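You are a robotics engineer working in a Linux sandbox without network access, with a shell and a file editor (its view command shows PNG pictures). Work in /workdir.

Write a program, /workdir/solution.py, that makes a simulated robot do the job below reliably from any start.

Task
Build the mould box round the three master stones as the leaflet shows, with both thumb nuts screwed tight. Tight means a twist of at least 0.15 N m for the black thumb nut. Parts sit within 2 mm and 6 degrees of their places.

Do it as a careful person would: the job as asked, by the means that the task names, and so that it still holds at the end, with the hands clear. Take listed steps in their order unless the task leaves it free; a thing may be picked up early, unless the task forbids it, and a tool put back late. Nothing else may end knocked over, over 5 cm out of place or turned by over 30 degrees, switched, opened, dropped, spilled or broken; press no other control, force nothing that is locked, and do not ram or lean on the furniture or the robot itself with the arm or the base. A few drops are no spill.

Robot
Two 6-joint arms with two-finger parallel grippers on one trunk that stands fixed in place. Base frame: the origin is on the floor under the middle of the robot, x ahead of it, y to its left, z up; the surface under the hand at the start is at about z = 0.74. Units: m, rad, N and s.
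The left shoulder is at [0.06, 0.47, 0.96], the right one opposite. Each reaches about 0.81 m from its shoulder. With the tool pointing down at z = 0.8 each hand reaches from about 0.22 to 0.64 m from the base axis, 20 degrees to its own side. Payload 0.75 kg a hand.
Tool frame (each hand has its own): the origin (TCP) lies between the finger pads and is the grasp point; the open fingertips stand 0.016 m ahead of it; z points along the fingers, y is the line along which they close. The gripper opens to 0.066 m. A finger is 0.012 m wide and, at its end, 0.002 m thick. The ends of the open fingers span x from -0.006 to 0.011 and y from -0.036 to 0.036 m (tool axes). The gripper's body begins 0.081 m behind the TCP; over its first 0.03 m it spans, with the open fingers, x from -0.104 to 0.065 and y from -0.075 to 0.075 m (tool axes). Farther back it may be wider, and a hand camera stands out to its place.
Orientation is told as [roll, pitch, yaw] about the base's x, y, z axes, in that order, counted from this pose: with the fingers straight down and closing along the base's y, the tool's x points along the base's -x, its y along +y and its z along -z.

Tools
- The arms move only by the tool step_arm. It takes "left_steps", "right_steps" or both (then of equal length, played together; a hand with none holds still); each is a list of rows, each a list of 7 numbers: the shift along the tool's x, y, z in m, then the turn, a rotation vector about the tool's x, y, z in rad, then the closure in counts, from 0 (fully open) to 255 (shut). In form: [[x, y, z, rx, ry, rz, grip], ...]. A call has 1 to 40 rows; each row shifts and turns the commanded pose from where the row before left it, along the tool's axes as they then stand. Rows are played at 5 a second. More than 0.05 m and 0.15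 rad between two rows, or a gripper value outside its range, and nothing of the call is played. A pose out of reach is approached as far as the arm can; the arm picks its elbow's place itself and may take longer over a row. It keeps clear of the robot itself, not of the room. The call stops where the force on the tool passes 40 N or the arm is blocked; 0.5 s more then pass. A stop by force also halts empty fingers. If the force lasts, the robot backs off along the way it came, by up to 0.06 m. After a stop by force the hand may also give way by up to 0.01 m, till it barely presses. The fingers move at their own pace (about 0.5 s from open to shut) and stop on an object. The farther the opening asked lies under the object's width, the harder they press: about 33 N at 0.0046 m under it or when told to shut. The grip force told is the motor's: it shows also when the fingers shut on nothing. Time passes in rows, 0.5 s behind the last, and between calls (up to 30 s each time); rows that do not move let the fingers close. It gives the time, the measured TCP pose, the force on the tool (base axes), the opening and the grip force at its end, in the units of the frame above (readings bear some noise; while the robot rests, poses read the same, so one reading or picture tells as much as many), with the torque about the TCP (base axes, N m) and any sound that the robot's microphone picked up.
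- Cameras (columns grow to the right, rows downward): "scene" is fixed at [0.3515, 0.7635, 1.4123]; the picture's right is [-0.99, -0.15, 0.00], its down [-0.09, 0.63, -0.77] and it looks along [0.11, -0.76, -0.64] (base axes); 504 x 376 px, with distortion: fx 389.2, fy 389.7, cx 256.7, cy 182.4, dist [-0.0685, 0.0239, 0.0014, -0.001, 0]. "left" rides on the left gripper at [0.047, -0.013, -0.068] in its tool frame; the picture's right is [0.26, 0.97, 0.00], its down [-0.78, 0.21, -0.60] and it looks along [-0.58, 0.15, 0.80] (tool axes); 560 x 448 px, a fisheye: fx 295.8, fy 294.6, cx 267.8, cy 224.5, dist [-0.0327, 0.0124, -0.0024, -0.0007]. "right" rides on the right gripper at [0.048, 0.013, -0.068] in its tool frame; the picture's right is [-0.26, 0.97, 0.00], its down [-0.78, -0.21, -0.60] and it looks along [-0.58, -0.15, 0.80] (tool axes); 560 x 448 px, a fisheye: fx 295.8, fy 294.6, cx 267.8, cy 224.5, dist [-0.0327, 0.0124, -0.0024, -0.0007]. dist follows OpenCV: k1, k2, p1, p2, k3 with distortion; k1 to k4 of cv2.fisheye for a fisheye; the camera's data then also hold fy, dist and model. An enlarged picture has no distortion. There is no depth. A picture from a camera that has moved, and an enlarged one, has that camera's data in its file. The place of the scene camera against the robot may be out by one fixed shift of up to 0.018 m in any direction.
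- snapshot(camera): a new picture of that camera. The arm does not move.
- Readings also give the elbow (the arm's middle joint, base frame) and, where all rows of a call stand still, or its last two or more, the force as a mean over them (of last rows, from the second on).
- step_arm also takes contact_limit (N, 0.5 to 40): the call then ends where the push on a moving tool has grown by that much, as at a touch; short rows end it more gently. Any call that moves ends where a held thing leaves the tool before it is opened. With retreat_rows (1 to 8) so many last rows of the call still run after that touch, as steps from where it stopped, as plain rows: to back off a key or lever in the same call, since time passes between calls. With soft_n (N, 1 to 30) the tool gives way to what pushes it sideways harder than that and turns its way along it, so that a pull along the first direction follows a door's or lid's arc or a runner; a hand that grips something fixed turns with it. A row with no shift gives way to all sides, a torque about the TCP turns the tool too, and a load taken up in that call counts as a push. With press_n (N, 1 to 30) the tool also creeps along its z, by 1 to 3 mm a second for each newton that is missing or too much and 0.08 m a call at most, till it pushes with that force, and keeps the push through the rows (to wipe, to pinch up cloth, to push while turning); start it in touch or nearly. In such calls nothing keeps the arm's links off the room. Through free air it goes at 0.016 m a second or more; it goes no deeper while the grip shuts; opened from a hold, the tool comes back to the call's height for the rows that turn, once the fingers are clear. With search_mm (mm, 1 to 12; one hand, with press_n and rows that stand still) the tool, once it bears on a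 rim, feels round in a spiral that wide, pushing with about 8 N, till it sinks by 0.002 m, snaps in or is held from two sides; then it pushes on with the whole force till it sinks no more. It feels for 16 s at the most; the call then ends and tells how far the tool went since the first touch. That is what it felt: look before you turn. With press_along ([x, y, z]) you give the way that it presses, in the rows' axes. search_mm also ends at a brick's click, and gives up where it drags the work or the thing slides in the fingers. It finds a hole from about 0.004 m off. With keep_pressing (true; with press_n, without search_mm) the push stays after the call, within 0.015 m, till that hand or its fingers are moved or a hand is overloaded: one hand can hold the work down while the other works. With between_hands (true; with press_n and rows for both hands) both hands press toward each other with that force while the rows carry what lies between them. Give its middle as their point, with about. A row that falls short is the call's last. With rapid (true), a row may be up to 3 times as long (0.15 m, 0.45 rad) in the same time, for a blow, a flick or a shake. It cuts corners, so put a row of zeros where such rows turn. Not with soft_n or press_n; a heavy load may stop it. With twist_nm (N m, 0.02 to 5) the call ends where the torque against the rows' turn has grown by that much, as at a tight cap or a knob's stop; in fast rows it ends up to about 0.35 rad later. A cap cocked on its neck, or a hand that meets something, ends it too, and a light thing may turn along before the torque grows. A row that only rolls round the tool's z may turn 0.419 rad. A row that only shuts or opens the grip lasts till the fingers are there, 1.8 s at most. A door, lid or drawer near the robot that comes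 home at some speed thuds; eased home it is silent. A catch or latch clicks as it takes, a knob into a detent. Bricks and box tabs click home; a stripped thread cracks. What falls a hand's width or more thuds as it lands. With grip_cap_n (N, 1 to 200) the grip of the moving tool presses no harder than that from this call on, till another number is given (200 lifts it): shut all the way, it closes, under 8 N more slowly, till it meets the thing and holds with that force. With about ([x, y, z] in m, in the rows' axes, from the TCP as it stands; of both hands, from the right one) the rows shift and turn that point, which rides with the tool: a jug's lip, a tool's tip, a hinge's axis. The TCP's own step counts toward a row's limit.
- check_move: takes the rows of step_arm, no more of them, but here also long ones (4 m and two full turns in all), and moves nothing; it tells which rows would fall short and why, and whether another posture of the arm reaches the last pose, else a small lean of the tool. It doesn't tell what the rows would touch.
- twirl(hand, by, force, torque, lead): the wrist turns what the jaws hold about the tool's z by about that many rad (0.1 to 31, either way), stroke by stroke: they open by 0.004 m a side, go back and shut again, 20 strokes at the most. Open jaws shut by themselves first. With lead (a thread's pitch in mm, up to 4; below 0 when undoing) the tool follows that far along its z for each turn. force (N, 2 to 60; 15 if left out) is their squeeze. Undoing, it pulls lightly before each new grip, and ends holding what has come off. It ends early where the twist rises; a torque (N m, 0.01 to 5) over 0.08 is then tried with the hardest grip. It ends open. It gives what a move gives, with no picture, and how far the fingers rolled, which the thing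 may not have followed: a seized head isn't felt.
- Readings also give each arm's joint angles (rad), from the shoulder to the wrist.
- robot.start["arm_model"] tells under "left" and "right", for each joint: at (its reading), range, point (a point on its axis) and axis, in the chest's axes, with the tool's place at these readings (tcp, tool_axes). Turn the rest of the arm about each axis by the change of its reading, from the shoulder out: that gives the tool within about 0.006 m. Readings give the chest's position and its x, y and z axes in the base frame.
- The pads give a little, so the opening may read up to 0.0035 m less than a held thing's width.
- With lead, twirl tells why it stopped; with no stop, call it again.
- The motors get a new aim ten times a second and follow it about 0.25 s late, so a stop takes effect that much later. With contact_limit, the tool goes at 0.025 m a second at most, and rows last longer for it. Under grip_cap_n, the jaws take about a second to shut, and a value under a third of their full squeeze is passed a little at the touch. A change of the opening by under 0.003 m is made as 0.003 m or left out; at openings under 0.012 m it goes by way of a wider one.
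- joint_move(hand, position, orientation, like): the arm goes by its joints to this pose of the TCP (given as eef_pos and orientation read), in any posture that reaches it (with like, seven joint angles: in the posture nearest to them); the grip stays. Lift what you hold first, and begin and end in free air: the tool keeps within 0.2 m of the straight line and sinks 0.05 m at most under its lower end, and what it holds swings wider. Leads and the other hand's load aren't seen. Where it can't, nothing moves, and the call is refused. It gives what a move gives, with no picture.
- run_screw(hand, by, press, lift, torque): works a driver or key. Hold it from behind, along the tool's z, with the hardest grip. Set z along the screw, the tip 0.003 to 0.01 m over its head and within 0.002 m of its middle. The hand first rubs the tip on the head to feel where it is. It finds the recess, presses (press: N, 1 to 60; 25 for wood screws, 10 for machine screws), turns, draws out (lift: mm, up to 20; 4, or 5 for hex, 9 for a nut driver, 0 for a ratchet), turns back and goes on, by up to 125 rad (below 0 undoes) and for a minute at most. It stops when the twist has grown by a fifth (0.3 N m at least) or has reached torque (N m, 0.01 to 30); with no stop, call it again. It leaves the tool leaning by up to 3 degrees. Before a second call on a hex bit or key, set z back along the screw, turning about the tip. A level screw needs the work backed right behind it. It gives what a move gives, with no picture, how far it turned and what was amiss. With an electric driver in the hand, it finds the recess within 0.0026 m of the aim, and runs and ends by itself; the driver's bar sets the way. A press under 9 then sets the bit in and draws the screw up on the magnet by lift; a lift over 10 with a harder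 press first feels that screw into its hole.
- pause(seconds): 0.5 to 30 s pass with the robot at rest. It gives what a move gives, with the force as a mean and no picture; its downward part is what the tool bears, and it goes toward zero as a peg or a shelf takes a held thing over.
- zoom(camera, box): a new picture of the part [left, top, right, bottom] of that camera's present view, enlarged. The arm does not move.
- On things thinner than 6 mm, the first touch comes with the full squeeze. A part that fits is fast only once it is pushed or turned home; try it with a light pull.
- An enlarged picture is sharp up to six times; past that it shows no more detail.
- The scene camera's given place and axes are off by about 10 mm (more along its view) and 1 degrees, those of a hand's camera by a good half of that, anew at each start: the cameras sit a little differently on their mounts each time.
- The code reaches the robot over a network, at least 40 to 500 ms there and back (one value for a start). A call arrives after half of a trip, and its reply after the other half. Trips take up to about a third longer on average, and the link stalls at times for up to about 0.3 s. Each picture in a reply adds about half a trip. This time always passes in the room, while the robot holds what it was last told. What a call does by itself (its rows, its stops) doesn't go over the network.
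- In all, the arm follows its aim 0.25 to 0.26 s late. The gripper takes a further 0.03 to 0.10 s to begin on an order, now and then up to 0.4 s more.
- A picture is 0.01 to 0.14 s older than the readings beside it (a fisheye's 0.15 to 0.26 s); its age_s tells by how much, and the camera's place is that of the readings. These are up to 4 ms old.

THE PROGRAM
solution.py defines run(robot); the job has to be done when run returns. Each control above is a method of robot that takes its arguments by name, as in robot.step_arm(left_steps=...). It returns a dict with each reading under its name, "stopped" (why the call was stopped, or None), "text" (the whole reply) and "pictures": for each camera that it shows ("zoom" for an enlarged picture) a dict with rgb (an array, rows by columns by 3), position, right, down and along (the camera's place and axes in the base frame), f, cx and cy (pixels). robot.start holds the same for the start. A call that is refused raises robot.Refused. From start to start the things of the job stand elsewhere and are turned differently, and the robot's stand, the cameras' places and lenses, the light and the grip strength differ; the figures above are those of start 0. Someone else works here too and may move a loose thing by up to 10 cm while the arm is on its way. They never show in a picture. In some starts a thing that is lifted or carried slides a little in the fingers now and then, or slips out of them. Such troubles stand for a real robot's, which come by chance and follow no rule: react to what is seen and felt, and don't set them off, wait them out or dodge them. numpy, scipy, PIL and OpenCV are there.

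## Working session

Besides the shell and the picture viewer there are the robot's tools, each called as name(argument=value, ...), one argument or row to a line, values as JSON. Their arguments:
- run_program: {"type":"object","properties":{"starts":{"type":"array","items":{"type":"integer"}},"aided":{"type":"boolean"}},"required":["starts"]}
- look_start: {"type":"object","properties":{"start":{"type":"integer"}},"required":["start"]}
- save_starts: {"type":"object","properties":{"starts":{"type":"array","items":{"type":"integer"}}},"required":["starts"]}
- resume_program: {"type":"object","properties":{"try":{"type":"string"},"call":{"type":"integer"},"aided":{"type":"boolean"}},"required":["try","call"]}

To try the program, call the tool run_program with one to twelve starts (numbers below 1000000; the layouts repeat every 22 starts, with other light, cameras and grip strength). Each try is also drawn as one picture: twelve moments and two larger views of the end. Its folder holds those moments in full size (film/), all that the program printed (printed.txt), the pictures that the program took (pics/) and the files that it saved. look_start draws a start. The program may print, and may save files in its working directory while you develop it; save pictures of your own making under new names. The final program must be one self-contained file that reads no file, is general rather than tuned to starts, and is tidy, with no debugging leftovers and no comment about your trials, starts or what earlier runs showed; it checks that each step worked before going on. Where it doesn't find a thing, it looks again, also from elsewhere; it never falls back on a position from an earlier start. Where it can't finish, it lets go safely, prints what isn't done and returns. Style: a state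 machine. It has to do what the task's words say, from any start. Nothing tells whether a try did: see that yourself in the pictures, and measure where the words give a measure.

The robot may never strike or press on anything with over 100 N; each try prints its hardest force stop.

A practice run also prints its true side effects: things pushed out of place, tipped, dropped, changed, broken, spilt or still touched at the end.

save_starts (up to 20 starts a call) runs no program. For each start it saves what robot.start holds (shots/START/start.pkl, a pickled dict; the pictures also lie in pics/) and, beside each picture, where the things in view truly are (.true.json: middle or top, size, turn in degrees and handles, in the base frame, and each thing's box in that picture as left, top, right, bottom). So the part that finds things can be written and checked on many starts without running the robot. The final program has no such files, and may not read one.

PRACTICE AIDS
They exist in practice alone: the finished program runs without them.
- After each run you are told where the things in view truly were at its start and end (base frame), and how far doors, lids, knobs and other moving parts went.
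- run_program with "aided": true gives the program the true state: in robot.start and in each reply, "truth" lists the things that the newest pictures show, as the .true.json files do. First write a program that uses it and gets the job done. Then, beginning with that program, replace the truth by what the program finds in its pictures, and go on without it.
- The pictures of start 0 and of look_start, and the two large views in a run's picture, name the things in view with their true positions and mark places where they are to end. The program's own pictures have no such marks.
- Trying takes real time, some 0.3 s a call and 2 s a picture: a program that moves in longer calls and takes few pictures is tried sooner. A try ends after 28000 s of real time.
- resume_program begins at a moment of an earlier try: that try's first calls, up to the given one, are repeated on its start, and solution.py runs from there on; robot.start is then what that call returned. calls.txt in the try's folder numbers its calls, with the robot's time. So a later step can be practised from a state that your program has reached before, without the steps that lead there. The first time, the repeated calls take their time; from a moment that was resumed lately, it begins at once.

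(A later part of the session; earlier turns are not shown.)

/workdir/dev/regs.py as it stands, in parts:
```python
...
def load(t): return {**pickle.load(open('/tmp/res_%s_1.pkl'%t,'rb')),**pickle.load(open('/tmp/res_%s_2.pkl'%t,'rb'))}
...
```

```bash
cd /workdir; wc -l runs/034_start7*/log.txt; grep -n -E " leg |found|sight|SETBACK|NO WAY" runs/034_start79/log.txt | cut -c1-200 | head -130
```

```text
 1047 runs/034_start76/log.txt
  820 runs/034_start79/log.txt
 1867 total
9:13|18 found small stone <298.4 -185.2 755.6 tilt16/-167 yaw128> 4.40
11:16|24 found small stone <298.0 -183.2 755.3 tilt16/-169 yaw137> 4.83
12:16|24 found thumb nut <311.9 232.9 756.6 tilt0/88 yaw0> 3.57
13:16|24 found thumb nut <449.1 285.3 756.2 tilt0/54 yaw0> 2.36
15:19|31 found thumb nut <311.6 233.2 756.5 tilt0/39 yaw0> 4.30
16:19|31 found thumb nut <448.5 284.7 756.6 tilt0/-138 yaw-0> 3.63
17:19|31 found cone <391.3 315.2 758.7 tilt0/-145 yaw-0> 4.38
23:32|52 found cone <285.4 -39.5 751.9 tilt99/-175 yaw4> 5.25
25:35|59 found oval stone <351.8 -327.5 757.2 tilt0/-95 yaw72> 6.74
26:35|59 found small stone <289.7 -183.2 755.7 tilt11/174 yaw142> 1.31
28:38|65 found oval stone <351.9 -326.7 757.2 tilt0/54 yaw72> 6.13
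29:38|65 found small stone <289.9 -182.6 754.7 tilt16/173 yaw138> 2.39
30:38|65 found round stone <483.0 -501.1 756.2 tilt20/-89 yaw-0> 2.25
32:41|71 found round stone <481.1 -501.5 756.5 tilt20/-86 yaw0> 5.87
36:44|76 found round stone <481.2 -503.6 755.7 tilt21/-91 yaw-0> 6.33
40:49|88 found thumb nut <308.8 231.4 756.3 tilt0/56 yaw0> 3.53
41:49|88 found thumb nut <446.4 281.1 756.4 tilt0/-4 yaw0> 3.35
42:49|88 found cone <325.5 326.0 747.4 tilt79/89 yaw89> 5.29
43:49|88 found cone <389.4 311.8 758.8 tilt0/-129 yaw-0> 4.06
49:49|88 leg right oval stone <351.9 -326.7 757.2 tilt0/54 yaw72> to oval stone <-5.2 0.0 17.0 tilt142/0 yaw180> 4.83
51:54|102 found oval stone <350.9 -326.3 757.4 tilt0/-112 yaw72> 4.02
52:55|102 sight oval stone [-1.0 0.6 0.2 0.3 -0.5 0.2] 0.62
74:77|138 sight oval stone [-0.2 0.4 -0.2 -0.6 -0.1 0.0] 0.85
80:77|138 leg right small stone <298.0 -183.2 755.3 tilt16/-169 yaw137> to small stone <-5.2 0.0 17.0 tilt142/0 yaw180> 4.83
82:81|152 found small stone <288.4 -182.3 754.4 tilt16/178 yaw140> 5.35
83:82|152 sight small stone [-0.2 0.0 0.1 0.3 0.3 0.7] 0.52
104:104|191 sight small stone [1.3 0.5 -1.0 -0.2 -0.4 0.7] 0.86
109:104|191 leg right round stone <481.2 -503.6 755.7 tilt21/-91 yaw-80> to round stone <1.3 0.0 17.9 tilt170/0 yaw180> 3.58
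111:107|200 found round stone <478.5 -501.6 756.0 tilt18/-88 yaw-0> 7.56
112:108|200 sight round stone [0.2 -0.3 0.1 1.4 -0.8 0.3] 0.54
133:129|231 sight round stone [-0.0 0.3 -0.7 0.3 -0.5 0.0] 0.88
138:129|231 leg right cone <285.4 -39.5 751.9 tilt99/-175 yaw-176> to None <9.1 0.0 0.1 tilt58/180 yaw0> 7.20
140:132|247 found cone <283.8 -39.5 751.4 tilt98/-171 yaw6> 7.17
141:133|247 sight cone [0.4 0.2 1.5 0.6 -1.5 -0.0] 0.70
154:145|267 leg left cone <325.5 326.0 747.4 tilt79/89 yaw89> to cone of the round stone <-6.6 0.0 21.7 tilt135/0 yaw180> 4.35
156:150|289 found cone <325.6 323.6 749.0 tilt75/89 yaw50> 5.94
157:150|289 found cone <388.3 310.3 764.2 tilt0/120 yaw-2> 4.17
158:151|289 sight cone [0.6 0.5 0.1 -2.7 -0.0 0.1] 0.61
187:178|333 sight cone [1.1 -0.6 0.2 -0.4 -2.2 0.1] 0.66
192:178|333 leg left cone <388.3 310.3 764.2 tilt0/120 yaw-72> to cone of the oval stone <-3.4 0.0 23.1 tilt150/0 yaw180> 3.97
194:181|352 found cone <389.3 310.9 759.8 tilt0/-108 yaw0> 6.18
195:182|352 sight cone [-0.4 0.9 1.3 0.3 -0.1 0.3] 0.66
224:210|390 sight cone [0.7 -0.5 0.3 -0.3 -0.8 0.0] 0.71
229:210|390 leg right cone <335.5 -394.6 757.0 tilt79/-90 yaw-90> to cone of the small stone <-3.4 0.0 23.1 tilt150/0 yaw180> 4.39
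231:215|406 found cone <335.7 -397.1 756.8 tilt79/-91 yaw-91> 7.82
232:216|406 sight cone [0.2 -0.4 0.4 0.9 0.0 -0.2] 0.74
261:244|449 sight cone [-1.2 0.3 0.7 0.4 -0.3 -0.0] 0.75
266:244|449 leg left long wall <452.4 155.1 774.0 tilt0/0 yaw-1> to near long wall <-5.2 0.0 23.5 tilt142/0 yaw180> 8.11
268:249|463 sight long wall [0.3 -0.4 -0.8 0.1 1.0 -0.1] 0.57
294:272|509 sight long wall [-0.1 0.6 -0.3 -0.0 -0.1 0.0] 0.81
299:272|509 leg right long wall <411.1 -97.8 784.0 tilt0/0 yaw89> to far long wall <-1.1 0.0 24.4 tilt160/0 yaw180> 3.74
301:277|528 sight long wall [0.2 0.4 -1.3 0.2 -0.1 0.0] 0.89
324:297|565 sight long wall [-0.0 -0.3 -0.8 0.1 -0.0 -0.0] 0.79
329:297|565 leg left long wall <451.9 110.0 774.0 tilt0/0 yaw-1> to near long wall <-5.2 0.0 23.5 tilt142/0 yaw180> 4.41
331:302|578 sight long wall [-0.1 -0.9 -1.0 0.0 -1.5 -0.8] 0.55
355:323|621 sight long wall [-0.1 0.8 -0.1 -0.0 -0.1 -0.0] 0.86
360:323|621 leg right cross wall <508.3 -301.4 771.5 tilt0/0 yaw-1> to cross wall 1 <-17.2 0.0 21.5 tilt142/0 yaw180> 5.42
362:328|637 sight cross wall [0.0 -2.0 -1.6 0.4 -1.0 -0.0] 0.46
408:363|687 sight cross wall [0.2 -0.0 -0.0 -0.3 -0.5 -0.0] 0.80
413:363|687 leg right cross wall <506.8 -443.4 771.5 tilt0/0 yaw-1> to cross wall 2 <-22.7 0.0 22.4 tilt170/0 yaw180> 3.57
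415:368|702 sight cross wall [-1.2 -2.0 -1.3 0.2 -0.3 -0.4] 0.46
472:414|771 sight cross wall [0.1 -0.1 -0.1 -0.1 -0.1 0.0] 0.70
477:414|771 leg right cross wall <507.3 -396.1 771.5 tilt0/0 yaw-1> to cross wall 3 <-22.7 0.0 22.4 tilt170/0 yaw180> 3.56
479:419|784 sight cross wall [-0.9 -2.3 -1.5 0.0 -0.5 -0.4] 0.46
529:460|848 sight cross wall [0.3 -0.1 -0.0 -0.2 -0.3 0.0] 0.71
534:460|848 leg right cross wall <507.8 -348.7 771.5 tilt0/0 yaw-1> to cross wall 4 <-22.7 0.0 22.4 tilt170/0 yaw180> 3.56
536:465|861 sight cross wall [-1.2 -2.8 -1.6 0.2 -0.5 -0.4] 0.46
583:503|917 sight cross wall [0.8 -0.1 -0.4 -0.2 -0.2 -0.0] 0.70
588:503|917 leg left thumb nut <308.8 231.4 756.3 tilt0/56 yaw-50> to None <3.6 0.0 13.0 tilt180/0 yaw180> 5.61
590:508|931 found thumb nut <310.1 230.7 756.6 tilt0/-60 yaw-0> 5.24
591:509|931 sight thumb nut [0.0 0.2 0.7 0.1 -0.1 -0.0] 0.70
604:521|950 leg left thumb nut <446.4 281.1 756.4 tilt0/-4 yaw-70> to left thumb nut <-1.1 0.0 13.4 tilt160/0 yaw180> 3.84
606:524|958 found thumb nut <447.7 279.4 757.1 tilt0/-82 yaw0> 5.64
607:525|958 sight thumb nut [-0.2 0.6 1.1 0.3 0.0 0.8] 0.73
637:553|997 sight thumb nut [0.0 0.6 0.8 0.4 0.2 0.0] 0.60
642:553|997 leg right thumb nut <339.7 25.7 756.7 tilt0/171 yaw59> to right thumb nut <1.3 0.0 13.4 tilt170/0 yaw180> 3.71
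644:558|1012 found thumb nut <339.4 26.5 757.0 tilt0/154 yaw-0> 6.20
645:559|1012 sight thumb nut [-0.8 -1.1 0.5 -0.0 -0.1 -0.1] 0.81
674:586|1047 sight thumb nut [-0.5 -0.2 0.8 0.1 -0.3 0.0] 0.73
737:752|1395 sight thumb nut [-0.2 -0.6 -4.8 0.2 -0.2 -0.1] 0.64
816:939|1775 sight thumb nut [0.0 -0.4 -5.4 -0.0 0.0 0.0] 0.69
```

```bash
cd /workdir; cat /tmp/pp.py; ls runs/033_start79/pics | sed -n 1,400p | tr '\n' ' ' | cut -c1-2500; echo; python - <<'E'
import json,glob,numpy as np,os
np.set_printoptions(precision=3,suppress=True,linewidth=200)
for f in sorted(glob.glob('runs/033_start79/pics/*.json')):
    n=int(os.path.basename(f).split('_')[0])
    d=json.load(open(f))
    if 'zoom' in f: continue
    print(os.path.basename(f), np.array(d['position'])*1e3, np.array(d['along']), np.array(d['right']))
E
```

```text
import glob,cv2,numpy as np,sys
def pics(run):
    calls=[l.split() for l in open(f'/workdir/runs/{run}/calls.txt')]
    pc=[(int(c[0]),float(c[1]),c[3]) for c in calls if c[3] in('snapshot','zoom')]
    fs=sorted(glob.glob(f'/workdir/runs/{run}/pics/*.png'),key=lambda f:int(f.split('/')[-1].split('_')[0]))
    return [(*c,f) for c,f in zip(pc,fs[-len(pc):])]
def tile(items,cols,f,scale=1):
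    ims=[]
    for lab,p in items:
        im=cv2.resize(cv2.imread(p),(int(560*scale),int(448*scale)),interpolation=cv2.INTER_AREA); cv2.putText(im,lab,(4,18),0,0.55,(255,0,255),2); ims.append(im)
    while len(ims)%cols: ims.append(ims[0]*0)
    cv2.imwrite(f,np.vstack([np.hstack(ims[i:i+cols]) for i in range(0,len(ims),cols)]))
000_left.json 000_left.png 000_right.json 000_right.png 000_scene.json 000_scene.png 006_left.json 006_left.png 007_left.json 007_left.png 011_left.json 011_left.png 012_left.json 012_left.png 016_left.json 016_left.png 020_left.json 020_left.png 024_left.json 024_left.png 028_left.json 028_left.png 035_right.json 035_right.png 036_right.json 036_right.png 039_right.json 039_right.png 041_right.json 041_right.png 045_right.json 045_right.png 049_right.json 049_right.png 053_right.json 053_right.png 057_right.json 057_right.png 063_left.json 063_left.png 071_right.json 071_right.png 072_zoom.json 072_zoom.png 077_right.json 077_right.png 078_zoom.json 078_zoom.png 083_right.json 083_right.png 084_zoom.json 084_zoom.png 094_right.json 094_right.png 095_zoom.json 095_zoom.png 098_right.json 098_right.png 099_zoom.json 099_zoom.png 1006_left.json 1006_left.png 1016_left.json 1016_left.png 1027_left.json 1027_left.png 1038_left.json 1038_left.png 1048_left.json 1048_left.png 1059_left.json 1059_left.png 105_right.json 105_right.png 1069_left.json 1069_left.png 106_zoom.json 106_zoom.png 1079_left.json 1079_left.png 1089_left.json 1089_left.png 1099_left.json 1099_left.png 1110_left.json 1110_left.png 111_right.json 111_right.png 1120_left.json 1120_left.png 112_zoom.json 112_zoom.png 1131_left.json 1131_left.png 1144_left.json 1144_left.png 1151_left.json 1151_left.png 1152_zoom.json 1152_zoom.png 117_right.json 117_right.png 118_zoom.json 118_zoom.png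 125_right.json 125_right.png 126_zoom.json 126_zoom.png 129_right.json 129_right.png 130_zoom.json 130_zoom.png 134_right.json 134_right.png 135_zoom.json 135_zoom.png 139_right.json 139_right.png 140_zoom.json 140_zoom.png 144_right.json 144_right.png 145_zoom.json 145_zoom.png 151_right.json 151_right.png 152_zoom.json 152_zoom.png 156_right.json 156_right.png 157_zoom.json 157_zoom.png 161_right.json 161_right.png 162_zoom.json 162_zoom.png 166_right.json 166_right.png 167_zoom.json 167_zoom.png 171_right.json 171_right.png 172_zoom.json 172_zoom.png 181_left.json 181_left.png 182_zoom.json 182_zoom.png 186_left.json 186_left.png 187_zoom.json 187_zoom.png 190_left.json 190_left.png 191_zoom.json 191_zoom.png 195_left.json 195_left.png 196_zoom.json 196_zoom.png 200_left.json 200_left.png 201_zoom.json 201_zoom.png 204_left.json 204_left.png 205_zoom.json 205_zoom.png 211_right.json 211_right.png 212_zoom.json 212_zoom.png 218_right.json 218_right.png 219_zoom.json 219_zoom.png 222_right.json 222_right.png 223

000_left.json [ 334.5  159.7 1065.6] [ 0.57   0.159 -0.806] [-0.256  0.967  0.01 ]
000_right.json [ 282.4 -116.5 1075. ] [ 0.57  -0.159 -0.806] [ 0.253  0.968 -0.012]
000_scene.json [  63.  1008.5 1539.3] [ 0.225 -0.788 -0.573] [-0.962 -0.274  0.   ]
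006_left.json [ 311.4  124.6 1069.3] [ 0.594 -0.044 -0.803] [0.076 0.997 0.001]
007_left.json [ 311.4  124.6 1069.4] [ 0.594 -0.044 -0.803] [0.076 0.997 0.001]
011_left.json [ 353.5  103.8 1023.6] [ 0.638 -0.546 -0.543] [ 0.608  0.79  -0.079]
012_left.json [ 353.5  103.8 1023.6] [ 0.638 -0.546 -0.543] [ 0.608  0.79  -0.079]
016_left.json [421.8 101.  953.3] [ 0.407 -0.732 -0.546] [ 0.825  0.551 -0.123]
020_left.json [260.5  25.5 979.3] [ 0.738 -0.009 -0.675] [0.025 1.    0.014]
024_left.json [ 350.5  282.6 1000.6] [ 0.424 -0.327 -0.845] [0.628 0.778 0.014]
028_left.json [387.4 288.  953.3] [ 0.836  0.178 -0.519] [-0.242  0.969 -0.059]
035_right.json [ 370.2 -209.9 1063.7] [ 0.659  0.36  -0.66 ] [-0.435  0.899  0.055]
036_right.json [ 370.2 -209.9 1063.8] [ 0.659  0.36  -0.66 ] [-0.435  0.899  0.055]
039_right.json [ 388.8 -265.2  955.6] [ 0.602  0.639 -0.479] [-0.673  0.729  0.127]
041_right.json [ 388.8 -265.2  955.6] [ 0.601  0.639 -0.479] [-0.673  0.729  0.127]
045_right.json [ 294.8 -175.   998.5] [ 0.58  -0.12  -0.806] [0.202 0.979 0.   ]
049_right.json [ 329.6 -441.3  998.7] [ 0.584  0.113 -0.804] [-0.186  0.983  0.003]
053_right.json [ 390.3 -410.2  955.5] [ 0.744 -0.447 -0.497] [0.572 0.81  0.129]
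057_right.json [ 482.2 -367.8  985.9] [ 0.676 -0.319 -0.664] [0.481 0.874 0.07 ]
063_left.json [ 305.   341.4 1004. ] [ 0.274 -0.459 -0.845] [ 0.844  0.536 -0.017]
071_right.json [ 328.1 -256.   850. ] [-0.507  0.771 -0.385] [-0.818 -0.572 -0.067]
077_right.json [ 322.7 -250.3  858.4] [-0.53   0.729 -0.433] [-0.801 -0.598 -0.028]
083_right.json [ 381.3 -159.4  832.8] [ 0.94  -0.185 -0.286] [0.245 0.951 0.191]
094_right.json [ 380.5 -158.1  807.4] [ 0.943 -0.186 -0.278] [0.242 0.953 0.183]
098_right.json [ 380.9 -157.4  851. ] [ 0.941 -0.188 -0.281] [0.246 0.951 0.187]
1006_left.json [414.2  13.1 880. ] [ 0.685  0.485 -0.544] [-0.596  0.802 -0.035]
1016_left.json [413.3  12.7 877.9] [ 0.68   0.489 -0.547] [-0.6    0.8   -0.031]
1027_left.json [414.6  13.  877.2] [ 0.68   0.489 -0.546] [-0.599  0.801 -0.028]
1038_left.json [414.   13.4 880. ] [ 0.682  0.486 -0.546] [-0.595  0.803 -0.028]
1048_left.json [413.2  13.2 877.7] [ 0.679  0.491 -0.546] [-0.6    0.8   -0.026]
1059_left.json [413.8  13.6 879.4] [ 0.681  0.487 -0.547] [-0.597  0.802 -0.03 ]
105_right.json [ 312.  -397.   843.8] [ 0.448  0.851 -0.275] [-0.841  0.505  0.193]
1069_left.json [412.6  14.1 879.6] [ 0.68   0.488 -0.547] [-0.598  0.801 -0.03 ]
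1079_left.json [412.7  13.4 878.6] [ 0.681  0.49  -0.544] [-0.6   0.8  -0.03]
1089_left.json [413.3  13.9 877.1] [ 0.68   0.489 -0.547] [-0.598  0.801 -0.028]
1099_left.json [414.   13.8 879.1] [ 0.682  0.485 -0.547] [-0.595  0.803 -0.03 ]
1110_left.json [414.4  13.6 878.9] [ 0.683  0.485 -0.546] [-0.594  0.804 -0.029]
111_right.json [ 309.4 -397.   849.3] [ 0.454  0.851 -0.265] [-0.841  0.507  0.189]
1120_left.json [414.3  13.  882.6] [ 0.68   0.488 -0.548] [-0.599  0.8   -0.03 ]
1131_left.json [413.2  14.5 876.3] [ 0.679  0.491 -0.546] [-0.598  0.801 -0.023]
1144_left.json [412.5  15.1 879. ] [ 0.682  0.489 -0.544] [-0.597  0.802 -0.028]
1151_left.json [408.7  21.  923.2] [ 0.723  0.41  -0.556] [-0.507  0.862 -0.025]
117_right.json [380.6   5.6 833.2] [ 0.939 -0.193 -0.286] [0.251 0.951 0.182]
125_right.json [378.7   6.5 808.9] [ 0.94  -0.198 -0.278] [0.255 0.949 0.184]
129_right.json [378.8   8.2 852.2] [ 0.942 -0.185 -0.279] [0.243 0.951 0.19 ]
134_right.json [ 484.1 -470.7  896.4] [-0.047 -0.411 -0.91 ] [ 0.992 -0.125  0.005]
139_right.json [ 481.3 -468.2  896.5] [-0.053 -0.444 -0.894] [ 0.992 -0.127  0.004]
144_right.json [ 412.8 -124.7  865.4] [ 0.593  0.415 -0.69 ] [-0.529  0.847  0.054]
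151_right.json [ 412.6 -124.9  842.4] [ 0.589  0.419 -0.691] [-0.536  0.842  0.054]
156_right.json [ 413.9 -123.3  887.2] [ 0.593  0.425 -0.684] [-0.538  0.841  0.056]
161_right.json [259.2 -22.9 887.2] [ 0.215 -0.161 -0.963] [ 0.177  0.976 -0.124]
166_right.json [258.7 -21.7 891.3] [ 0.235 -0.162 -0.958] [ 0.113  0.984 -0.138]
171_right.json [ 319.7 -375.   866. ] [ 0.183 -0.127 -0.975] [-0.956  0.206 -0.207]
181_left.json [335.4 343.7 888.9] [-0.217 -0.011 -0.976] [-0.958 -0.191  0.215]
186_left.json [343.2 355.8 886.8] [-0.257 -0.178 -0.95 ] [-0.937 -0.194  0.29 ]
190_left.json [327.7 339.2 894.1] [-0.144  0.009 -0.99 ] [-0.973 -0.182  0.14 ]
195_left.json [332.4 353.5 887.9] [-0.177 -0.158 -0.972] [-0.958 -0.199  0.207]
200_left.json [336.6 343.3 891.8] [-0.223 -0.029 -0.974] [-0.954 -0.198  0.224]
204_left.json [332.8 354.7 888.5] [-0.17  -0.182 -0.969] [-0.955 -0.213  0.207]
211_right.json [ 351.1 -435.5  888. ] [-0.183  0.239 -0.954] [ 0.953 -0.197 -0.233]
218_right.json [ 350.6 -438.7  894. ] [-0.18   0.261 -0.948] [ 0.95  -0.203 -0.237]
222_right.json [ 431.3 -246.9  873.2] [ 0.324  0.844 -0.428] [-0.89   0.425  0.165]
228_right.json [ 433.3 -246.   858.3] [ 0.33   0.846 -0.418] [-0.89   0.426  0.159]
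235_right.json [ 433.  -246.   842.8] [ 0.323  0.846 -0.424] [-0.892  0.422  0.163]
239_right.json [ 433.2 -246.7  887.2] [ 0.319  0.844 -0.432] [-0.892  0.421  0.164]
246_left.json [343.  343.5 889.8] [-0.284 -0.022 -0.959] [-0.936 -0.209  0.282]
250_left.json [342.9 354.7 887.2] [-0.26  -0.165 -0.951] [-0.932 -0.215  0.292]
255_left.json [335.8 342.3 890.4] [-0.234 -0.032 -0.972] [-0.952 -0.197  0.236]
259_left.json [341.8 353.7 888.7] [-0.245 -0.155 -0.957] [-0.94  -0.202  0.274]
264_left.json [336.9 342.9 891.1] [-0.22  -0.023 -0.975] [-0.955 -0.2    0.22 ]
268_left.json [339.9 356.4 887.3] [-0.247 -0.174 -0.953] [-0.939 -0.202  0.28 ]
273_left.json [322.5 339.1 894.1] [-0.101 -0.015 -0.995] [-0.979 -0.176  0.102]
277_left.json [342.  360.6 886.5] [-0.244 -0.23  -0.942] [-0.945 -0.163  0.285]
282_left.json [337.3 341.8 891.4] [-0.228 -0.016 -0.974] [-0.954 -0.195  0.227]
286_left.json [330.6 354.4 888.3] [-0.167 -0.17  -0.971] [-0.955 -0.219  0.202]
291_left.json [335.6 340.2 892.6] [-0.205 -0.005 -0.979] [-0.959 -0.198  0.202]
295_left.json [340.8 354.2 888.5] [-0.243 -0.152 -0.958] [-0.941 -0.204  0.271]
299_left.json [325.9 339.  892.9] [-0.14   0.001 -0.99 ] [-0.973 -0.185  0.137]
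304_left.json [341.3 360.6 886.5] [-0.248 -0.231 -0.941] [-0.944 -0.161  0.288]
308_left.json [338.2 343.1 892.2] [-0.227 -0.03  -0.974] [-0.952 -0.202  0.228]
312_left.json [341.4 356.  887. ] [-0.249 -0.179 -0.952] [-0.937 -0.204  0.284]
317_left.json [337.3 340.4 891.1] [-0.233 -0.005 -0.973] [-0.953 -0.198  0.229]
321_left.json [341.6 360.8 886.5] [-0.247 -0.229 -0.942] [-0.938 -0.189  0.292]
325_left.json [330.9 341.9 893.5] [-0.167 -0.026 -0.986] [-0.967 -0.194  0.169]
330_left.json [341.7 355.2 887.4] [-0.24  -0.167 -0.956] [-0.943 -0.192  0.27 ]
334_left.json [337.4 340.7 891.1] [-0.243 -0.007 -0.97 ] [-0.951 -0.198  0.24 ]
338_left.json [342.5 360.9 886.9] [-0.239 -0.229 -0.944] [-0.94  -0.191  0.284]
343_left.json [337.8 342.9 891.4] [-0.227 -0.027 -0.973] [-0.954 -0.196  0.228]
347_left.json [331.6 354.9 888.5] [-0.171 -0.179 -0.969] [-0.954 -0.216  0.208]
351_left.json [331.7 341.6 893.4] [-0.168 -0.02  -0.986] [-0.967 -0.192  0.169]
356_left.json [341.1 354.8 886.5] [-0.25  -0.161 -0.955] [-0.941 -0.192  0.279]
360_left.json [341.3 342.4 889.9] [-0.265 -0.011 -0.964] [-0.943 -0.206  0.261]
364_left.json [341.2 354.7 887.5] [-0.255 -0.165 -0.953] [-0.934 -0.212  0.286]
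369_left.json [322.5 340.6 894.3] [-0.1   -0.019 -0.995] [-0.978 -0.18   0.102]
374_left.json [320.3 336.7 896.5] [-0.108  0.027 -0.994] [-0.978 -0.181  0.102]
378_left.json [386.6 -50.4 839.7] [ 0.951 -0.294 -0.099] [ 0.273  0.945 -0.18 ]
384_left.json [391.4 -52.  818.7] [ 0.954 -0.299 -0.032] [ 0.288  0.94  -0.181]
393_left.json [391.4 -52.5 805.4] [ 0.954 -0.299 -0.029] [ 0.289  0.94  -0.182]
398_left.json [390.6 -52.1 848.4] [ 0.951 -0.306 -0.035] [ 0.296  0.938 -0.18 ]
403_left.json [357.4 382.8 867.7] [ 0.293 -0.871 -0.395] [ 0.898  0.393 -0.2  ]
409_left.json [355.6 384.  870.8] [ 0.29  -0.866 -0.409] [ 0.9    0.392 -0.192]
413_left.json [426.9  65.  867.6] [ 0.428 -0.768 -0.477] [ 0.823  0.549 -0.146]
418_left.json [427.4  63.3 853. ] [ 0.426 -0.771 -0.473] [ 0.825  0.546 -0.147]
428_left.json [427.4  63.9 838. ] [ 0.425 -0.774 -0.47 ] [ 0.827  0.543 -0.147]
432_left.json [428.   65.  881.6] [ 0.423 -0.769 -0.479] [ 0.826  0.544 -0.144]
436_left.json [376.6 107.9 868.3] [ 0.939  0.227 -0.258] [-0.265  0.957 -0.122]
440_left.json [373.4 108.8 867.8] [ 0.943  0.22  -0.249] [-0.255  0.96  -0.119]
446_left.json [398.3  -2.3 852.1] [ 0.119 -0.934 -0.336] [ 0.959  0.196 -0.203]
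447_right.json [ 188.4 -117.5  913.3] [ 0.995 -0.063 -0.082] [0.08  0.97  0.229]
453_left.json [397.   -5.1 826.7] [ 0.116 -0.94  -0.323] [ 0.958  0.192 -0.215]
454_right.json [ 188.3 -116.9  914. ] [ 0.995 -0.063 -0.08 ] [0.08  0.97  0.231]
457_right.json [ 188.2 -116.8  914.1] [ 0.995 -0.063 -0.08 ] [0.08  0.97  0.232]
462_right.json [ 390.5 -161.4  899.2] [ 0.175  0.807 -0.564] [-0.952  0.284  0.111]
466_right.json [ 390.1 -161.5  904.4] [ 0.177  0.811 -0.558] [-0.951  0.287  0.114]
472_right.json [ 502.6 -162.8  880.5] [ 0.172  0.81  -0.56 ] [-0.953  0.282  0.115]
473_left.json [257.  -38.4 941.1] [ 0.997  0.051 -0.055] [-0.06   0.984 -0.166]
482_right.json [ 503.9 -161.7  855.7] [ 0.163  0.809 -0.564] [-0.95   0.283  0.132]
483_left.json [257.8 -38.9 942.3] [ 0.997  0.05  -0.054] [-0.059  0.984 -0.169]
486_left.json [257.8 -38.9 942.4] [ 0.997  0.05  -0.054] [-0.059  0.984 -0.169]
491_left.json [356.6 154.5 865.1] [ 0.941  0.226 -0.254] [-0.262  0.958 -0.119]
496_left.json [354.5 154.5 866.4] [ 0.948  0.211 -0.238] [-0.245  0.962 -0.121]
503_left.json [398.8  15.7 852.2] [ 0.117 -0.936 -0.33 ] [ 0.96   0.192 -0.204]
504_right.json [ 188.4 -116.3  914.4] [ 0.995 -0.063 -0.078] [0.08  0.968 0.238]
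510_left.json [396.8  13.2 825.7] [ 0.115 -0.943 -0.313] [ 0.957  0.19  -0.221]
511_right.json [ 188.5 -116.7  914.6] [ 0.995 -0.064 -0.078] [0.081 0.968 0.239]
514_right.json [ 188.5 -116.7  914.7] [ 0.995 -0.064 -0.079] [0.081 0.968 0.239]
519_right.json [ 412.2 -280.9  862.4] [ 0.943 -0.186 -0.278] [0.242 0.952 0.185]
523_right.json [ 411.2 -283.   863.2] [ 0.949 -0.183 -0.258] [0.236 0.953 0.192]
529_right.json [366.4  45.  896.4] [ 0.941 -0.187 -0.283] [0.246 0.951 0.19 ]
530_left.json [527.3 243.1 934.8] [-0.181 -0.98  -0.085] [ 0.95  -0.152 -0.272]
535_right.json [367.2  44.1 876. ] [ 0.942 -0.186 -0.281] [0.246 0.949 0.196]
536_left.json [527.7 243.6 935.5] [-0.181 -0.98  -0.085] [ 0.951 -0.152 -0.27 ]
540_right.json [367.8  43.4 868.9] [ 0.941 -0.196 -0.276] [0.252 0.949 0.188]
541_left.json [528.1 243.9 935.9] [-0.18  -0.98  -0.085] [ 0.951 -0.151 -0.269]
546_right.json [368.5  45.  855.3] [ 0.94  -0.198 -0.278] [0.257 0.947 0.195]
547_left.json [528.3 244.1 936.1] [-0.179 -0.98  -0.085] [ 0.951 -0.151 -0.268]
555_right.json [368.5  45.4 829.8] [ 0.942 -0.198 -0.271] [0.254 0.949 0.189]
556_left.json [528.5 244.3 936.4] [-0.179 -0.98  -0.085] [ 0.952 -0.15  -0.268]
559_left.json [528.5 244.3 936.5] [-0.179 -0.98  -0.086] [ 0.952 -0.15  -0.268]
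565_right.json [ 428.1 -420.6  899. ] [ 0.699 -0.18  -0.693] [0.301 0.952 0.056]
570_right.json [ 426.1 -423.2  901. ] [ 0.696 -0.183 -0.694] [0.306 0.95  0.057]
575_right.json [382.2 -36.9 932.5] [ 0.693 -0.185 -0.697] [0.305 0.951 0.051]
576_left.json [473.1 229.1 965. ] [ 0.079 -0.992 -0.095] [ 0.958  0.102 -0.27 ]
581_right.json [384.6 -35.4 915. ] [ 0.694 -0.18  -0.697] [0.309 0.949 0.063]
582_left.json [473.2 229.1 965.4] [ 0.08  -0.992 -0.094] [ 0.958  0.102 -0.269]
589_right.json [382.5 -35.9 905.1] [ 0.696 -0.187 -0.694] [0.305 0.951 0.05 ]
590_left.json [472.8 228.8 966. ] [ 0.08  -0.992 -0.094] [ 0.958  0.103 -0.267]
595_right.json [384.3 -37.  892.2] [ 0.698 -0.18  -0.694] [0.301 0.952 0.056]
596_left.json [472.8 228.7 966.3] [ 0.08  -0.992 -0.093] [ 0.959  0.103 -0.266]
605_right.json [384.3 -35.7 867.2] [ 0.694 -0.183 -0.697] [0.309 0.949 0.058]
606_left.json [472.9 228.7 966.9] [ 0.08  -0.993 -0.092] [ 0.959  0.102 -0.265]
609_left.json [472.9 228.7 967. ] [ 0.08  -0.993 -0.092] [ 0.959  0.102 -0.265]
614_right.json [ 427.5 -374.8  898. ] [ 0.696 -0.178 -0.696] [0.299 0.953 0.055]
619_right.json [ 422.4 -376.5  900.1] [ 0.694 -0.179 -0.697] [0.302 0.952 0.056]
624_right.json [ 379.4 -118.5  929.9] [ 0.691 -0.19  -0.697] [0.308 0.95  0.047]
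625_left.json [491.8 147.3 964.5] [ 0.011 -0.994 -0.109] [ 0.963  0.039 -0.265]
630_right.json [ 381.7 -118.4  913.7] [ 0.693 -0.18  -0.698] [0.307 0.95  0.06 ]
631_left.json [492.  147.  965.2] [ 0.011 -0.994 -0.107] [ 0.964  0.039 -0.264]
635_right.json [ 382.6 -117.6  907.8] [ 0.691 -0.186 -0.699] [0.308 0.95  0.051]
636_left.json [492.1 147.  965.5] [ 0.011 -0.994 -0.107] [ 0.964  0.038 -0.263]
641_right.json [ 382.  -117.6  891.7] [ 0.692 -0.184 -0.698] [0.308 0.95  0.056]
642_left.json [492.1 146.9 965.7] [ 0.011 -0.994 -0.106] [ 0.964  0.038 -0.263]
651_right.json [ 382.5 -117.7  867. ] [ 0.693 -0.182 -0.698] [0.305 0.951 0.054]
652_left.json [492.5 146.7 965.9] [ 0.01  -0.994 -0.106] [ 0.964  0.038 -0.262]
655_left.json [492.5 146.7 965.9] [ 0.01  -0.994 -0.106] [ 0.964  0.038 -0.262]
660_right.json [ 427.4 -324.7  898.6] [ 0.697 -0.178 -0.695] [0.299 0.953 0.056]
665_right.json [ 424.5 -328.5  900.2] [ 0.699 -0.187 -0.69 ] [0.309 0.949 0.056]
670_right.json [ 382.1 -199.8  931.6] [ 0.695 -0.19  -0.694] [0.309 0.95  0.051]
671_left.json [409.9  60.5 962.6] [ 0.301 -0.945 -0.126] [ 0.913  0.324 -0.247]
673_right.json [ 382.4 -199.3  913.1] [ 0.697 -0.185 -0.693] [0.307 0.95  0.056]
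674_left.json [409.9  60.6 962.7] [ 0.301 -0.945 -0.126] [ 0.913  0.324 -0.247]
681_right.json [ 382.2 -200.4  905.7] [ 0.692 -0.183 -0.698] [0.304 0.951 0.052]
682_left.json [410.1  61.1 963.2] [ 0.301 -0.945 -0.125] [ 0.913  0.324 -0.247]
686_right.json [ 381.4 -200.   889.3] [ 0.708 -0.185 -0.681] [0.306 0.95  0.061]
687_left.json [410.1  61.1 963.4] [ 0.301 -0.945 -0.125] [ 0.913  0.324 -0.247]
694_right.json [ 382.4 -200.3  865.8] [ 0.699 -0.178 -0.693] [0.302 0.951 0.06 ]
695_left.json [410.   61.3 964. ] [ 0.301 -0.946 -0.125] [ 0.913  0.323 -0.248]
698_left.json [410.   61.3 964.1] [ 0.301 -0.946 -0.125] [ 0.913  0.323 -0.248]
703_left.json [268.  264.9 885. ] [ 0.459 -0.274 -0.845] [0.544 0.839 0.024]
708_left.json [268.5 265.9 890.7] [ 0.464 -0.266 -0.845] [0.542 0.84  0.033]
712_left.json [306.2  69.5 858.5] [ 0.413 -0.347 -0.842] [0.685 0.728 0.036]
721_right.json [291.5 -12.5 874.4] [ 0.498  0.514 -0.698] [-0.681  0.73   0.052]
727_right.json [290.4 -12.6 878.4] [ 0.495  0.515 -0.7  ] [-0.682  0.729  0.054]
731_right.json [ 405.4 -239.9  919.4] [ 0.696  0.19  -0.693] [-0.209  0.976  0.058]
737_right.json [ 405.3 -240.2  902.6] [ 0.692  0.185 -0.698] [-0.209  0.977  0.052]
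745_right.json [ 405.6 -240.8  894.9] [ 0.692  0.186 -0.698] [-0.209  0.977  0.053]
749_right.json [ 405.2 -241.1  938.4] [ 0.692  0.187 -0.697] [-0.21   0.976  0.054]
755_left.json [402.5 344.2 862.9] [ 0.384 -0.705 -0.597] [ 0.809  0.568 -0.151]
760_left.json [402.8 344.1 869.5] [ 0.388 -0.698 -0.602] [ 0.807  0.572 -0.144]
764_left.json [415.8  92.7 906.7] [ 0.621 -0.482 -0.618] [ 0.568  0.82  -0.069]
770_left.json [414.9  92.  888.8] [ 0.619 -0.48  -0.622] [ 0.567  0.821 -0.07 ]
778_left.json [414.4  92.8 882.9] [ 0.617 -0.484 -0.621] [ 0.573  0.817 -0.068]
783_left.json [414.1  92.3 925.1] [ 0.62  -0.486 -0.615] [ 0.571  0.818 -0.071]
789_right.json [ 471.  -271.8  940. ] [-0.132  0.585 -0.8  ] [-0.979 -0.205  0.011]
801_right.json [ 469.5 -271.2  898.3] [-0.128  0.584 -0.802] [-0.98  -0.201  0.009]
813_right.json [ 468.9 -271.6  901.4] [-0.123  0.587 -0.8  ] [-0.98  -0.2    0.004]
826_right.json [ 469.2 -271.1  899.1] [-0.125  0.586 -0.801] [-0.98  -0.2    0.007]
838_right.json [ 469.3 -271.3  900.1] [-0.129  0.585 -0.801] [-0.979 -0.205  0.007]
850_right.json [ 468.7 -270.7  900.3] [-0.123  0.586 -0.801] [-0.98  -0.197  0.006]
863_right.json [ 468.1 -270.8  899.8] [-0.126  0.584 -0.802] [-0.979 -0.202  0.007]
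875_right.json [ 468.8 -270.4  899.5] [-0.123  0.59  -0.798] [-0.98  -0.199  0.004]
887_right.json [ 468.3 -270.6  900.2] [-0.125  0.588 -0.8  ] [-0.98  -0.199  0.007]
900_right.json [ 467.9 -270.6  900.4] [-0.119  0.589 -0.8  ] [-0.981 -0.195  0.003]
913_right.json [ 468.2 -271.1  899.1] [-0.124  0.586 -0.801] [-0.98  -0.198  0.007]
926_right.json [ 469.4 -270.9  900. ] [-0.125  0.587 -0.8  ] [-0.98  -0.199  0.007]
938_right.json [ 471.4 -270.   900.7] [-0.125  0.588 -0.799] [-0.98  -0.201  0.005]
949_right.json [ 470.4 -271.1  899.6] [-0.126  0.587 -0.8  ] [-0.98  -0.2    0.007]
955_right.json [ 464.  -272.   945.8] [-0.059  0.596 -0.801] [-0.996 -0.091  0.006]
961_left.json [412.6  13.1 922.1] [ 0.678  0.488 -0.55 ] [-0.6    0.799 -0.03 ]
972_left.json [413.1  13.  881. ] [ 0.681  0.488 -0.546] [-0.598  0.801 -0.028]
982_left.json [413.6  13.9 876.4] [ 0.68   0.489 -0.545] [-0.596  0.803 -0.023]
995_left.json [413.1  12.4 878.1] [ 0.682  0.485 -0.548] [-0.593  0.805 -0.026]
```

```bash
cd /workdir; grep -n -E " leg |found|SETBACK|NO WAY" runs/034_start76/log.txt | cut -c1-170 | head -70; grep -c locate runs/034_start76/log.txt; sed -n 1,110p runs/034_start76/log.txt | cut -c1-150 | grep -v found | head -100
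```

```text
9:13|16 found small stone <591.0 -54.9 756.3 tilt0/-92 yaw86> 3.00
10:13|16 found cone <608.8 73.0 759.0 tilt0/-68 yaw-0> 3.33
12:16|23 found thumb nut <470.1 208.0 756.9 tilt0/67 yaw0> 2.24
13:16|23 found cone <466.5 266.1 767.9 tilt0/-141 yaw-0> 2.95
14:16|23 found cone <432.8 313.7 759.4 tilt0/-26 yaw0> 3.60
16:19|28 found thumb nut <470.5 206.5 756.5 tilt0/-83 yaw-0> 3.32
17:19|28 found cone <466.4 263.6 768.2 tilt0/-54 yaw-0> 4.34
18:19|28 found cone <425.2 299.3 767.9 tilt0/-126 yaw-0> 4.34
19:19|28 found small stone <592.2 -56.5 757.2 tilt0/-93 yaw100> 0.99
21:22|34 found thumb nut <592.7 271.7 756.8 tilt0/6 yaw-0> 2.01
22:22|34 found cone <466.3 262.8 768.3 tilt0/-47 yaw-0> 4.19
27:32|52 found small stone <591.8 -49.6 755.7 tilt0/117 yaw79> 0.82
29:35|58 found oval stone <356.3 -387.1 756.7 tilt0/-69 yaw3> 5.64
30:35|58 found small stone <592.0 -46.0 756.3 tilt0/-109 yaw87> 0.18
32:38|64 found oval stone <355.7 -384.9 758.0 tilt0/60 yaw3> 6.49
37:46|77 found thumb nut <470.4 206.3 756.9 tilt0/-62 yaw-0> 2.38
38:46|77 found cone <466.2 263.6 768.4 tilt0/79 yaw0> 4.06
39:46|77 found cone <425.5 299.0 768.3 tilt0/-109 yaw-0> 4.33
43:49|84 found thumb nut <592.3 274.7 756.2 tilt0/162 yaw0> 3.28
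44:49|84 found thumb nut <470.3 209.8 756.4 tilt0/-60 yaw0> 1.79
45:49|84 found cone <610.2 62.3 747.7 tilt79/-75 yaw-75> 4.33
49:52|91 found cone <464.2 264.8 768.1 tilt0/-128 yaw-0> 4.26
50:52|91 found cone <423.6 300.6 768.4 tilt0/-111 yaw-0> 2.50
51:52|91 found thumb nut <468.0 207.5 757.0 tilt0/4 yaw-0> 2.29
55:55|98 found small stone <590.2 -53.3 756.0 tilt0/-69 yaw86> 1.70
56:55|98 found thumb nut <591.1 275.8 756.2 tilt0/59 yaw-0> 1.70
57:55|98 found cone <606.5 74.6 759.0 tilt0/37 yaw-0> 3.21
61:58|102 found small stone <589.8 -52.9 755.9 tilt0/-80 yaw85> 2.80
62:58|102 found thumb nut <591.1 276.3 755.9 tilt0/51 yaw-0> 1.72
63:58|102 found cone <606.5 74.8 759.0 tilt0/-47 yaw0> 3.48
67:61|108 found small stone <587.9 -55.4 756.2 tilt0/-82 yaw86> 2.20
68:61|108 found cone <604.5 73.3 758.6 tilt0/94 yaw0> 5.19
72:64|113 found cone <604.8 74.2 758.8 tilt0/60 yaw-0> 3.13
76:67|116 found small stone <589.6 -55.4 755.3 tilt0/-73 yaw87> 2.01
77:67|116 found cone <605.8 73.9 759.0 tilt0/21 yaw0> 4.32
81:70|121 found small stone <590.0 -57.1 755.8 tilt21/4 yaw123> 1.16
82:70|121 found thumb nut <590.7 274.5 756.2 tilt0/3 yaw0> 2.50
86:73|125 found small stone <588.6 -54.6 756.3 tilt0/33 yaw77> 1.35
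87:73|125 found thumb nut <584.8 271.0 763.5 tilt90/158 yaw167> 1.00
88:73|125 found cone <606.4 74.1 759.3 tilt0/77 yaw-0> 3.07
92:76|130 found small stone <588.4 -52.2 756.1 tilt0/-72 yaw86> 3.57
93:76|130 found cone <604.9 75.3 759.0 tilt0/39 yaw0> 3.13
97:79|135 found small stone <588.7 -52.5 755.7 tilt0/-67 yaw90> 1.49
98:79|135 found thumb nut <589.4 275.6 756.4 tilt0/49 yaw-0> 2.39
99:79|135 found cone <605.4 75.1 758.9 tilt0/33 yaw0> 3.72
103:82|140 found small stone <589.7 -52.9 756.2 tilt0/-81 yaw87> 2.27
104:82|140 found cone <605.9 74.9 759.3 tilt0/56 yaw0> 2.91
108:85|146 found small stone <590.4 -52.2 756.8 tilt0/-92 yaw87> 1.51
109:85|146 found cone <462.8 266.5 768.2 tilt0/-139 yaw0> 3.74
110:85|146 found thumb nut <467.6 209.6 756.5 tilt0/49 yaw0> 2.01
114:88|150 found small stone <589.3 -52.0 756.6 tilt0/-92 yaw86> 2.96
115:88|150 found cone <606.2 75.7 759.0 tilt0/-67 yaw0> 3.55
119:91|156 found cone <604.5 73.9 758.7 tilt0/62 yaw-0> 2.43
123:96|170 found small stone <588.7 -49.5 755.9 tilt0/57 yaw85> 2.48
127:99|174 found small stone <589.1 -49.9 755.7 tilt0/53 yaw85> 3.64
128:99|174 found cone <605.3 76.7 759.2 tilt0/-46 yaw0> 3.71
132:104|189 found thumb nut <589.1 275.6 756.4 tilt0/-117 yaw0> 2.59
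133:104|189 found cone <604.0 75.8 758.7 tilt0/77 yaw-0> 2.53
137:109|203 found small stone <589.0 -49.4 755.6 tilt0/71 yaw84> 3.16
138:109|203 found cone <605.4 76.7 759.1 tilt0/-51 yaw0> 3.52
142:114|215 found thumb nut <590.0 274.6 756.3 tilt0/-22 yaw0> 2.59
143:114|215 found thumb nut <467.1 208.9 756.8 tilt0/-117 yaw0> 1.98
144:114|215 found cone <462.6 265.7 768.2 tilt0/-156 yaw0> 3.82
148:117|220 found thumb nut <589.3 274.6 756.5 tilt0/146 yaw0> 3.62
155:127|247 found thumb nut <467.2 208.1 756.6 tilt0/-141 yaw-0> 3.19
156:127|247 found thumb nut <590.1 274.5 756.4 tilt0/-4 yaw0> 1.94
157:127|247 found cone <462.8 265.3 768.2 tilt0/-21 yaw-0> 3.74
158:127|247 found cone <421.9 301.0 767.9 tilt0/180 yaw0> 4.67
162:130|252 found thumb nut <588.7 275.4 756.5 tilt0/-140 yaw-0> 2.95
166:135|263 found small stone <366.2 -379.8 757.7 tilt0/13 yaw166> 0.64
223
0|0 == find_base real 0
5|8 fingers left fit(n160 s0.75 [-0.8 -0.0 4.0 -0.4 0.1 0.2])
6|8 base 0.68 [0.4 -0.1 -0.1]
6|8 locate fit(n660 s0.68 [12.5 -11.0 0.9 0.9 1.2 0.2]) [450.8 -98.9 -86.9]
6|8 == survey real 7
9|12 fingers left fit(n161 s0.63 [0.1 0.0 0.1 -0.1 0.2 -0.0])
10|12 locate fit(n832 s0.60 [5.4 0.4 0.2 1.2 -1.7 0.2]) [465.2 -94.1 -10.4]
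13|16 locate fit(n740 s0.57 [-0.5 -0.9 0.1 0.3 0.1 -0.2]) [463.8 -95.3 -13.3]
16|23 locate fit(n1062 s0.66 [0.4 -0.4 1.2 -0.1 0.2 0.1]) [464.3 -94.7 -12.2]
19|28 locate fit(n708 s0.57 [-1.4 -0.4 -0.8 0.2 0.0 -0.1]) [464.9 -95.9 -10.5]
22|34 locate fit(n333 s0.52 [-1.5 0.7 0.1 -0.0 0.2 -0.1]) [465.3 -96.4 -8.9]
27|46 fingers right fit(n146 s0.75 [-3.2 -5.6 2.5 0.1 -0.2 0.3])
28|46 locate fit(n1073 s0.62 [-3.9 9.4 -7.0 -1.1 -3.4 1.4]) [462.4 -96.7 -12.4]
31|52 fingers right fit(n145 s0.70 [0.1 -0.4 -0.2 0.2 -0.1 0.1])
32|52 locate fit(n704 s0.54 [-0.1 1.0 0.0 0.1 0.2 0.5]) [463.1 -96.2 -11.1]
35|58 locate fit(n658 s0.63 [-0.3 -0.9 0.1 -0.2 -0.1 0.0]) [464.0 -96.3 -9.4]
38|64 locate fit(n383 s0.60 [-0.9 1.9 0.2 0.1 0.1 0.0]) [464.3 -95.0 -9.1]
41|69 locate fit(n334 s0.55 [-0.4 0.7 1.0 -0.1 0.1 0.0]) [464.3 -94.9 -9.1]
41|69 == choose real 61
41|69 == search real 61
46|77 locate fit(n107 s0.62 [-0.2 -0.2 -0.4 0.2 0.1 -0.1]) [464.4 -95.2 -9.2]
46|77 == choose real 67
46|77 == search real 67
49|84 locate fit(n35 s0.66 [0.3 -0.0 -0.6 0.2 -0.2 0.1] REJECTED) [464.4 -95.2 -9.2]
49|84 == choose real 72
49|84 == search real 72
52|91 locate fit(n250 s0.65 [0.9 -2.0 0.7 -0.1 -0.1 0.0]) [463.9 -94.8 -8.1]
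52|91 == choose real 77
52|91 == search real 77
55|98 locate fit(n286 s0.65 [-0.1 0.2 -1.0 0.1 -0.1 0.1]) [463.7 -94.6 -7.5]
55|98 == choose real 83
55|98 == search real 83
58|102 locate fit(n323 s0.66 [-0.2 0.7 -0.1 0.0 -0.0 0.1]) [463.5 -94.4 -7.1]
58|102 == choose real 86
58|102 == search real 86
61|108 locate fit(n329 s0.54 [-0.9 -0.9 -0.4 0.1 -0.1 0.0]) [463.4 -94.4 -6.8]
61|108 == choose real 92
61|108 == search real 92
64|113 locate fit(n300 s0.57 [-0.4 -0.5 -0.6 0.1 -0.0 -0.0]) [463.4 -94.4 -6.8]
64|113 == choose real 96
64|113 == search real 96
67|116 locate fit(n361 s0.67 [-0.0 -0.2 -0.2 -0.1 0.0 0.1]) [463.4 -94.3 -6.8]
67|116 == choose real 99
67|116 == search real 99
70|121 locate fit(n189 s0.60 [0.1 0.1 -0.5 0.1 -0.1 0.0]) [463.4 -94.3 -6.7]
70|121 == choose real 104
70|121 == search real 104
73|125 locate fit(n389 s0.59 [0.3 -0.5 -0.4 -0.0 -0.0 0.0]) [463.4 -94.3 -6.7]
73|125 == choose real 108
73|125 == search real 108
76|130 locate fit(n208 s0.67 [-0.5 0.5 -0.7 0.1 -0.0 -0.0]) [463.2 -94.1 -6.4]
76|130 == choose real 112
76|130 == search real 112
79|135 locate fit(n85 s0.70 [-0.3 0.0 -0.1 0.0 0.0 -0.0]) [463.2 -94.2 -6.4]
79|135 == choose real 116
79|135 == search real 116
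82|140 locate fit(n458 s0.63 [0.2 -0.2 -0.1 -0.1 0.0 -0.0]) [463.2 -94.2 -6.3]
82|140 == choose real 120
82|140 == search real 120
85|146 locate fit(n619 s0.65 [0.5 0.9 0.4 0.0 0.3 0.1]) [463.2 -94.1 -6.4]
```

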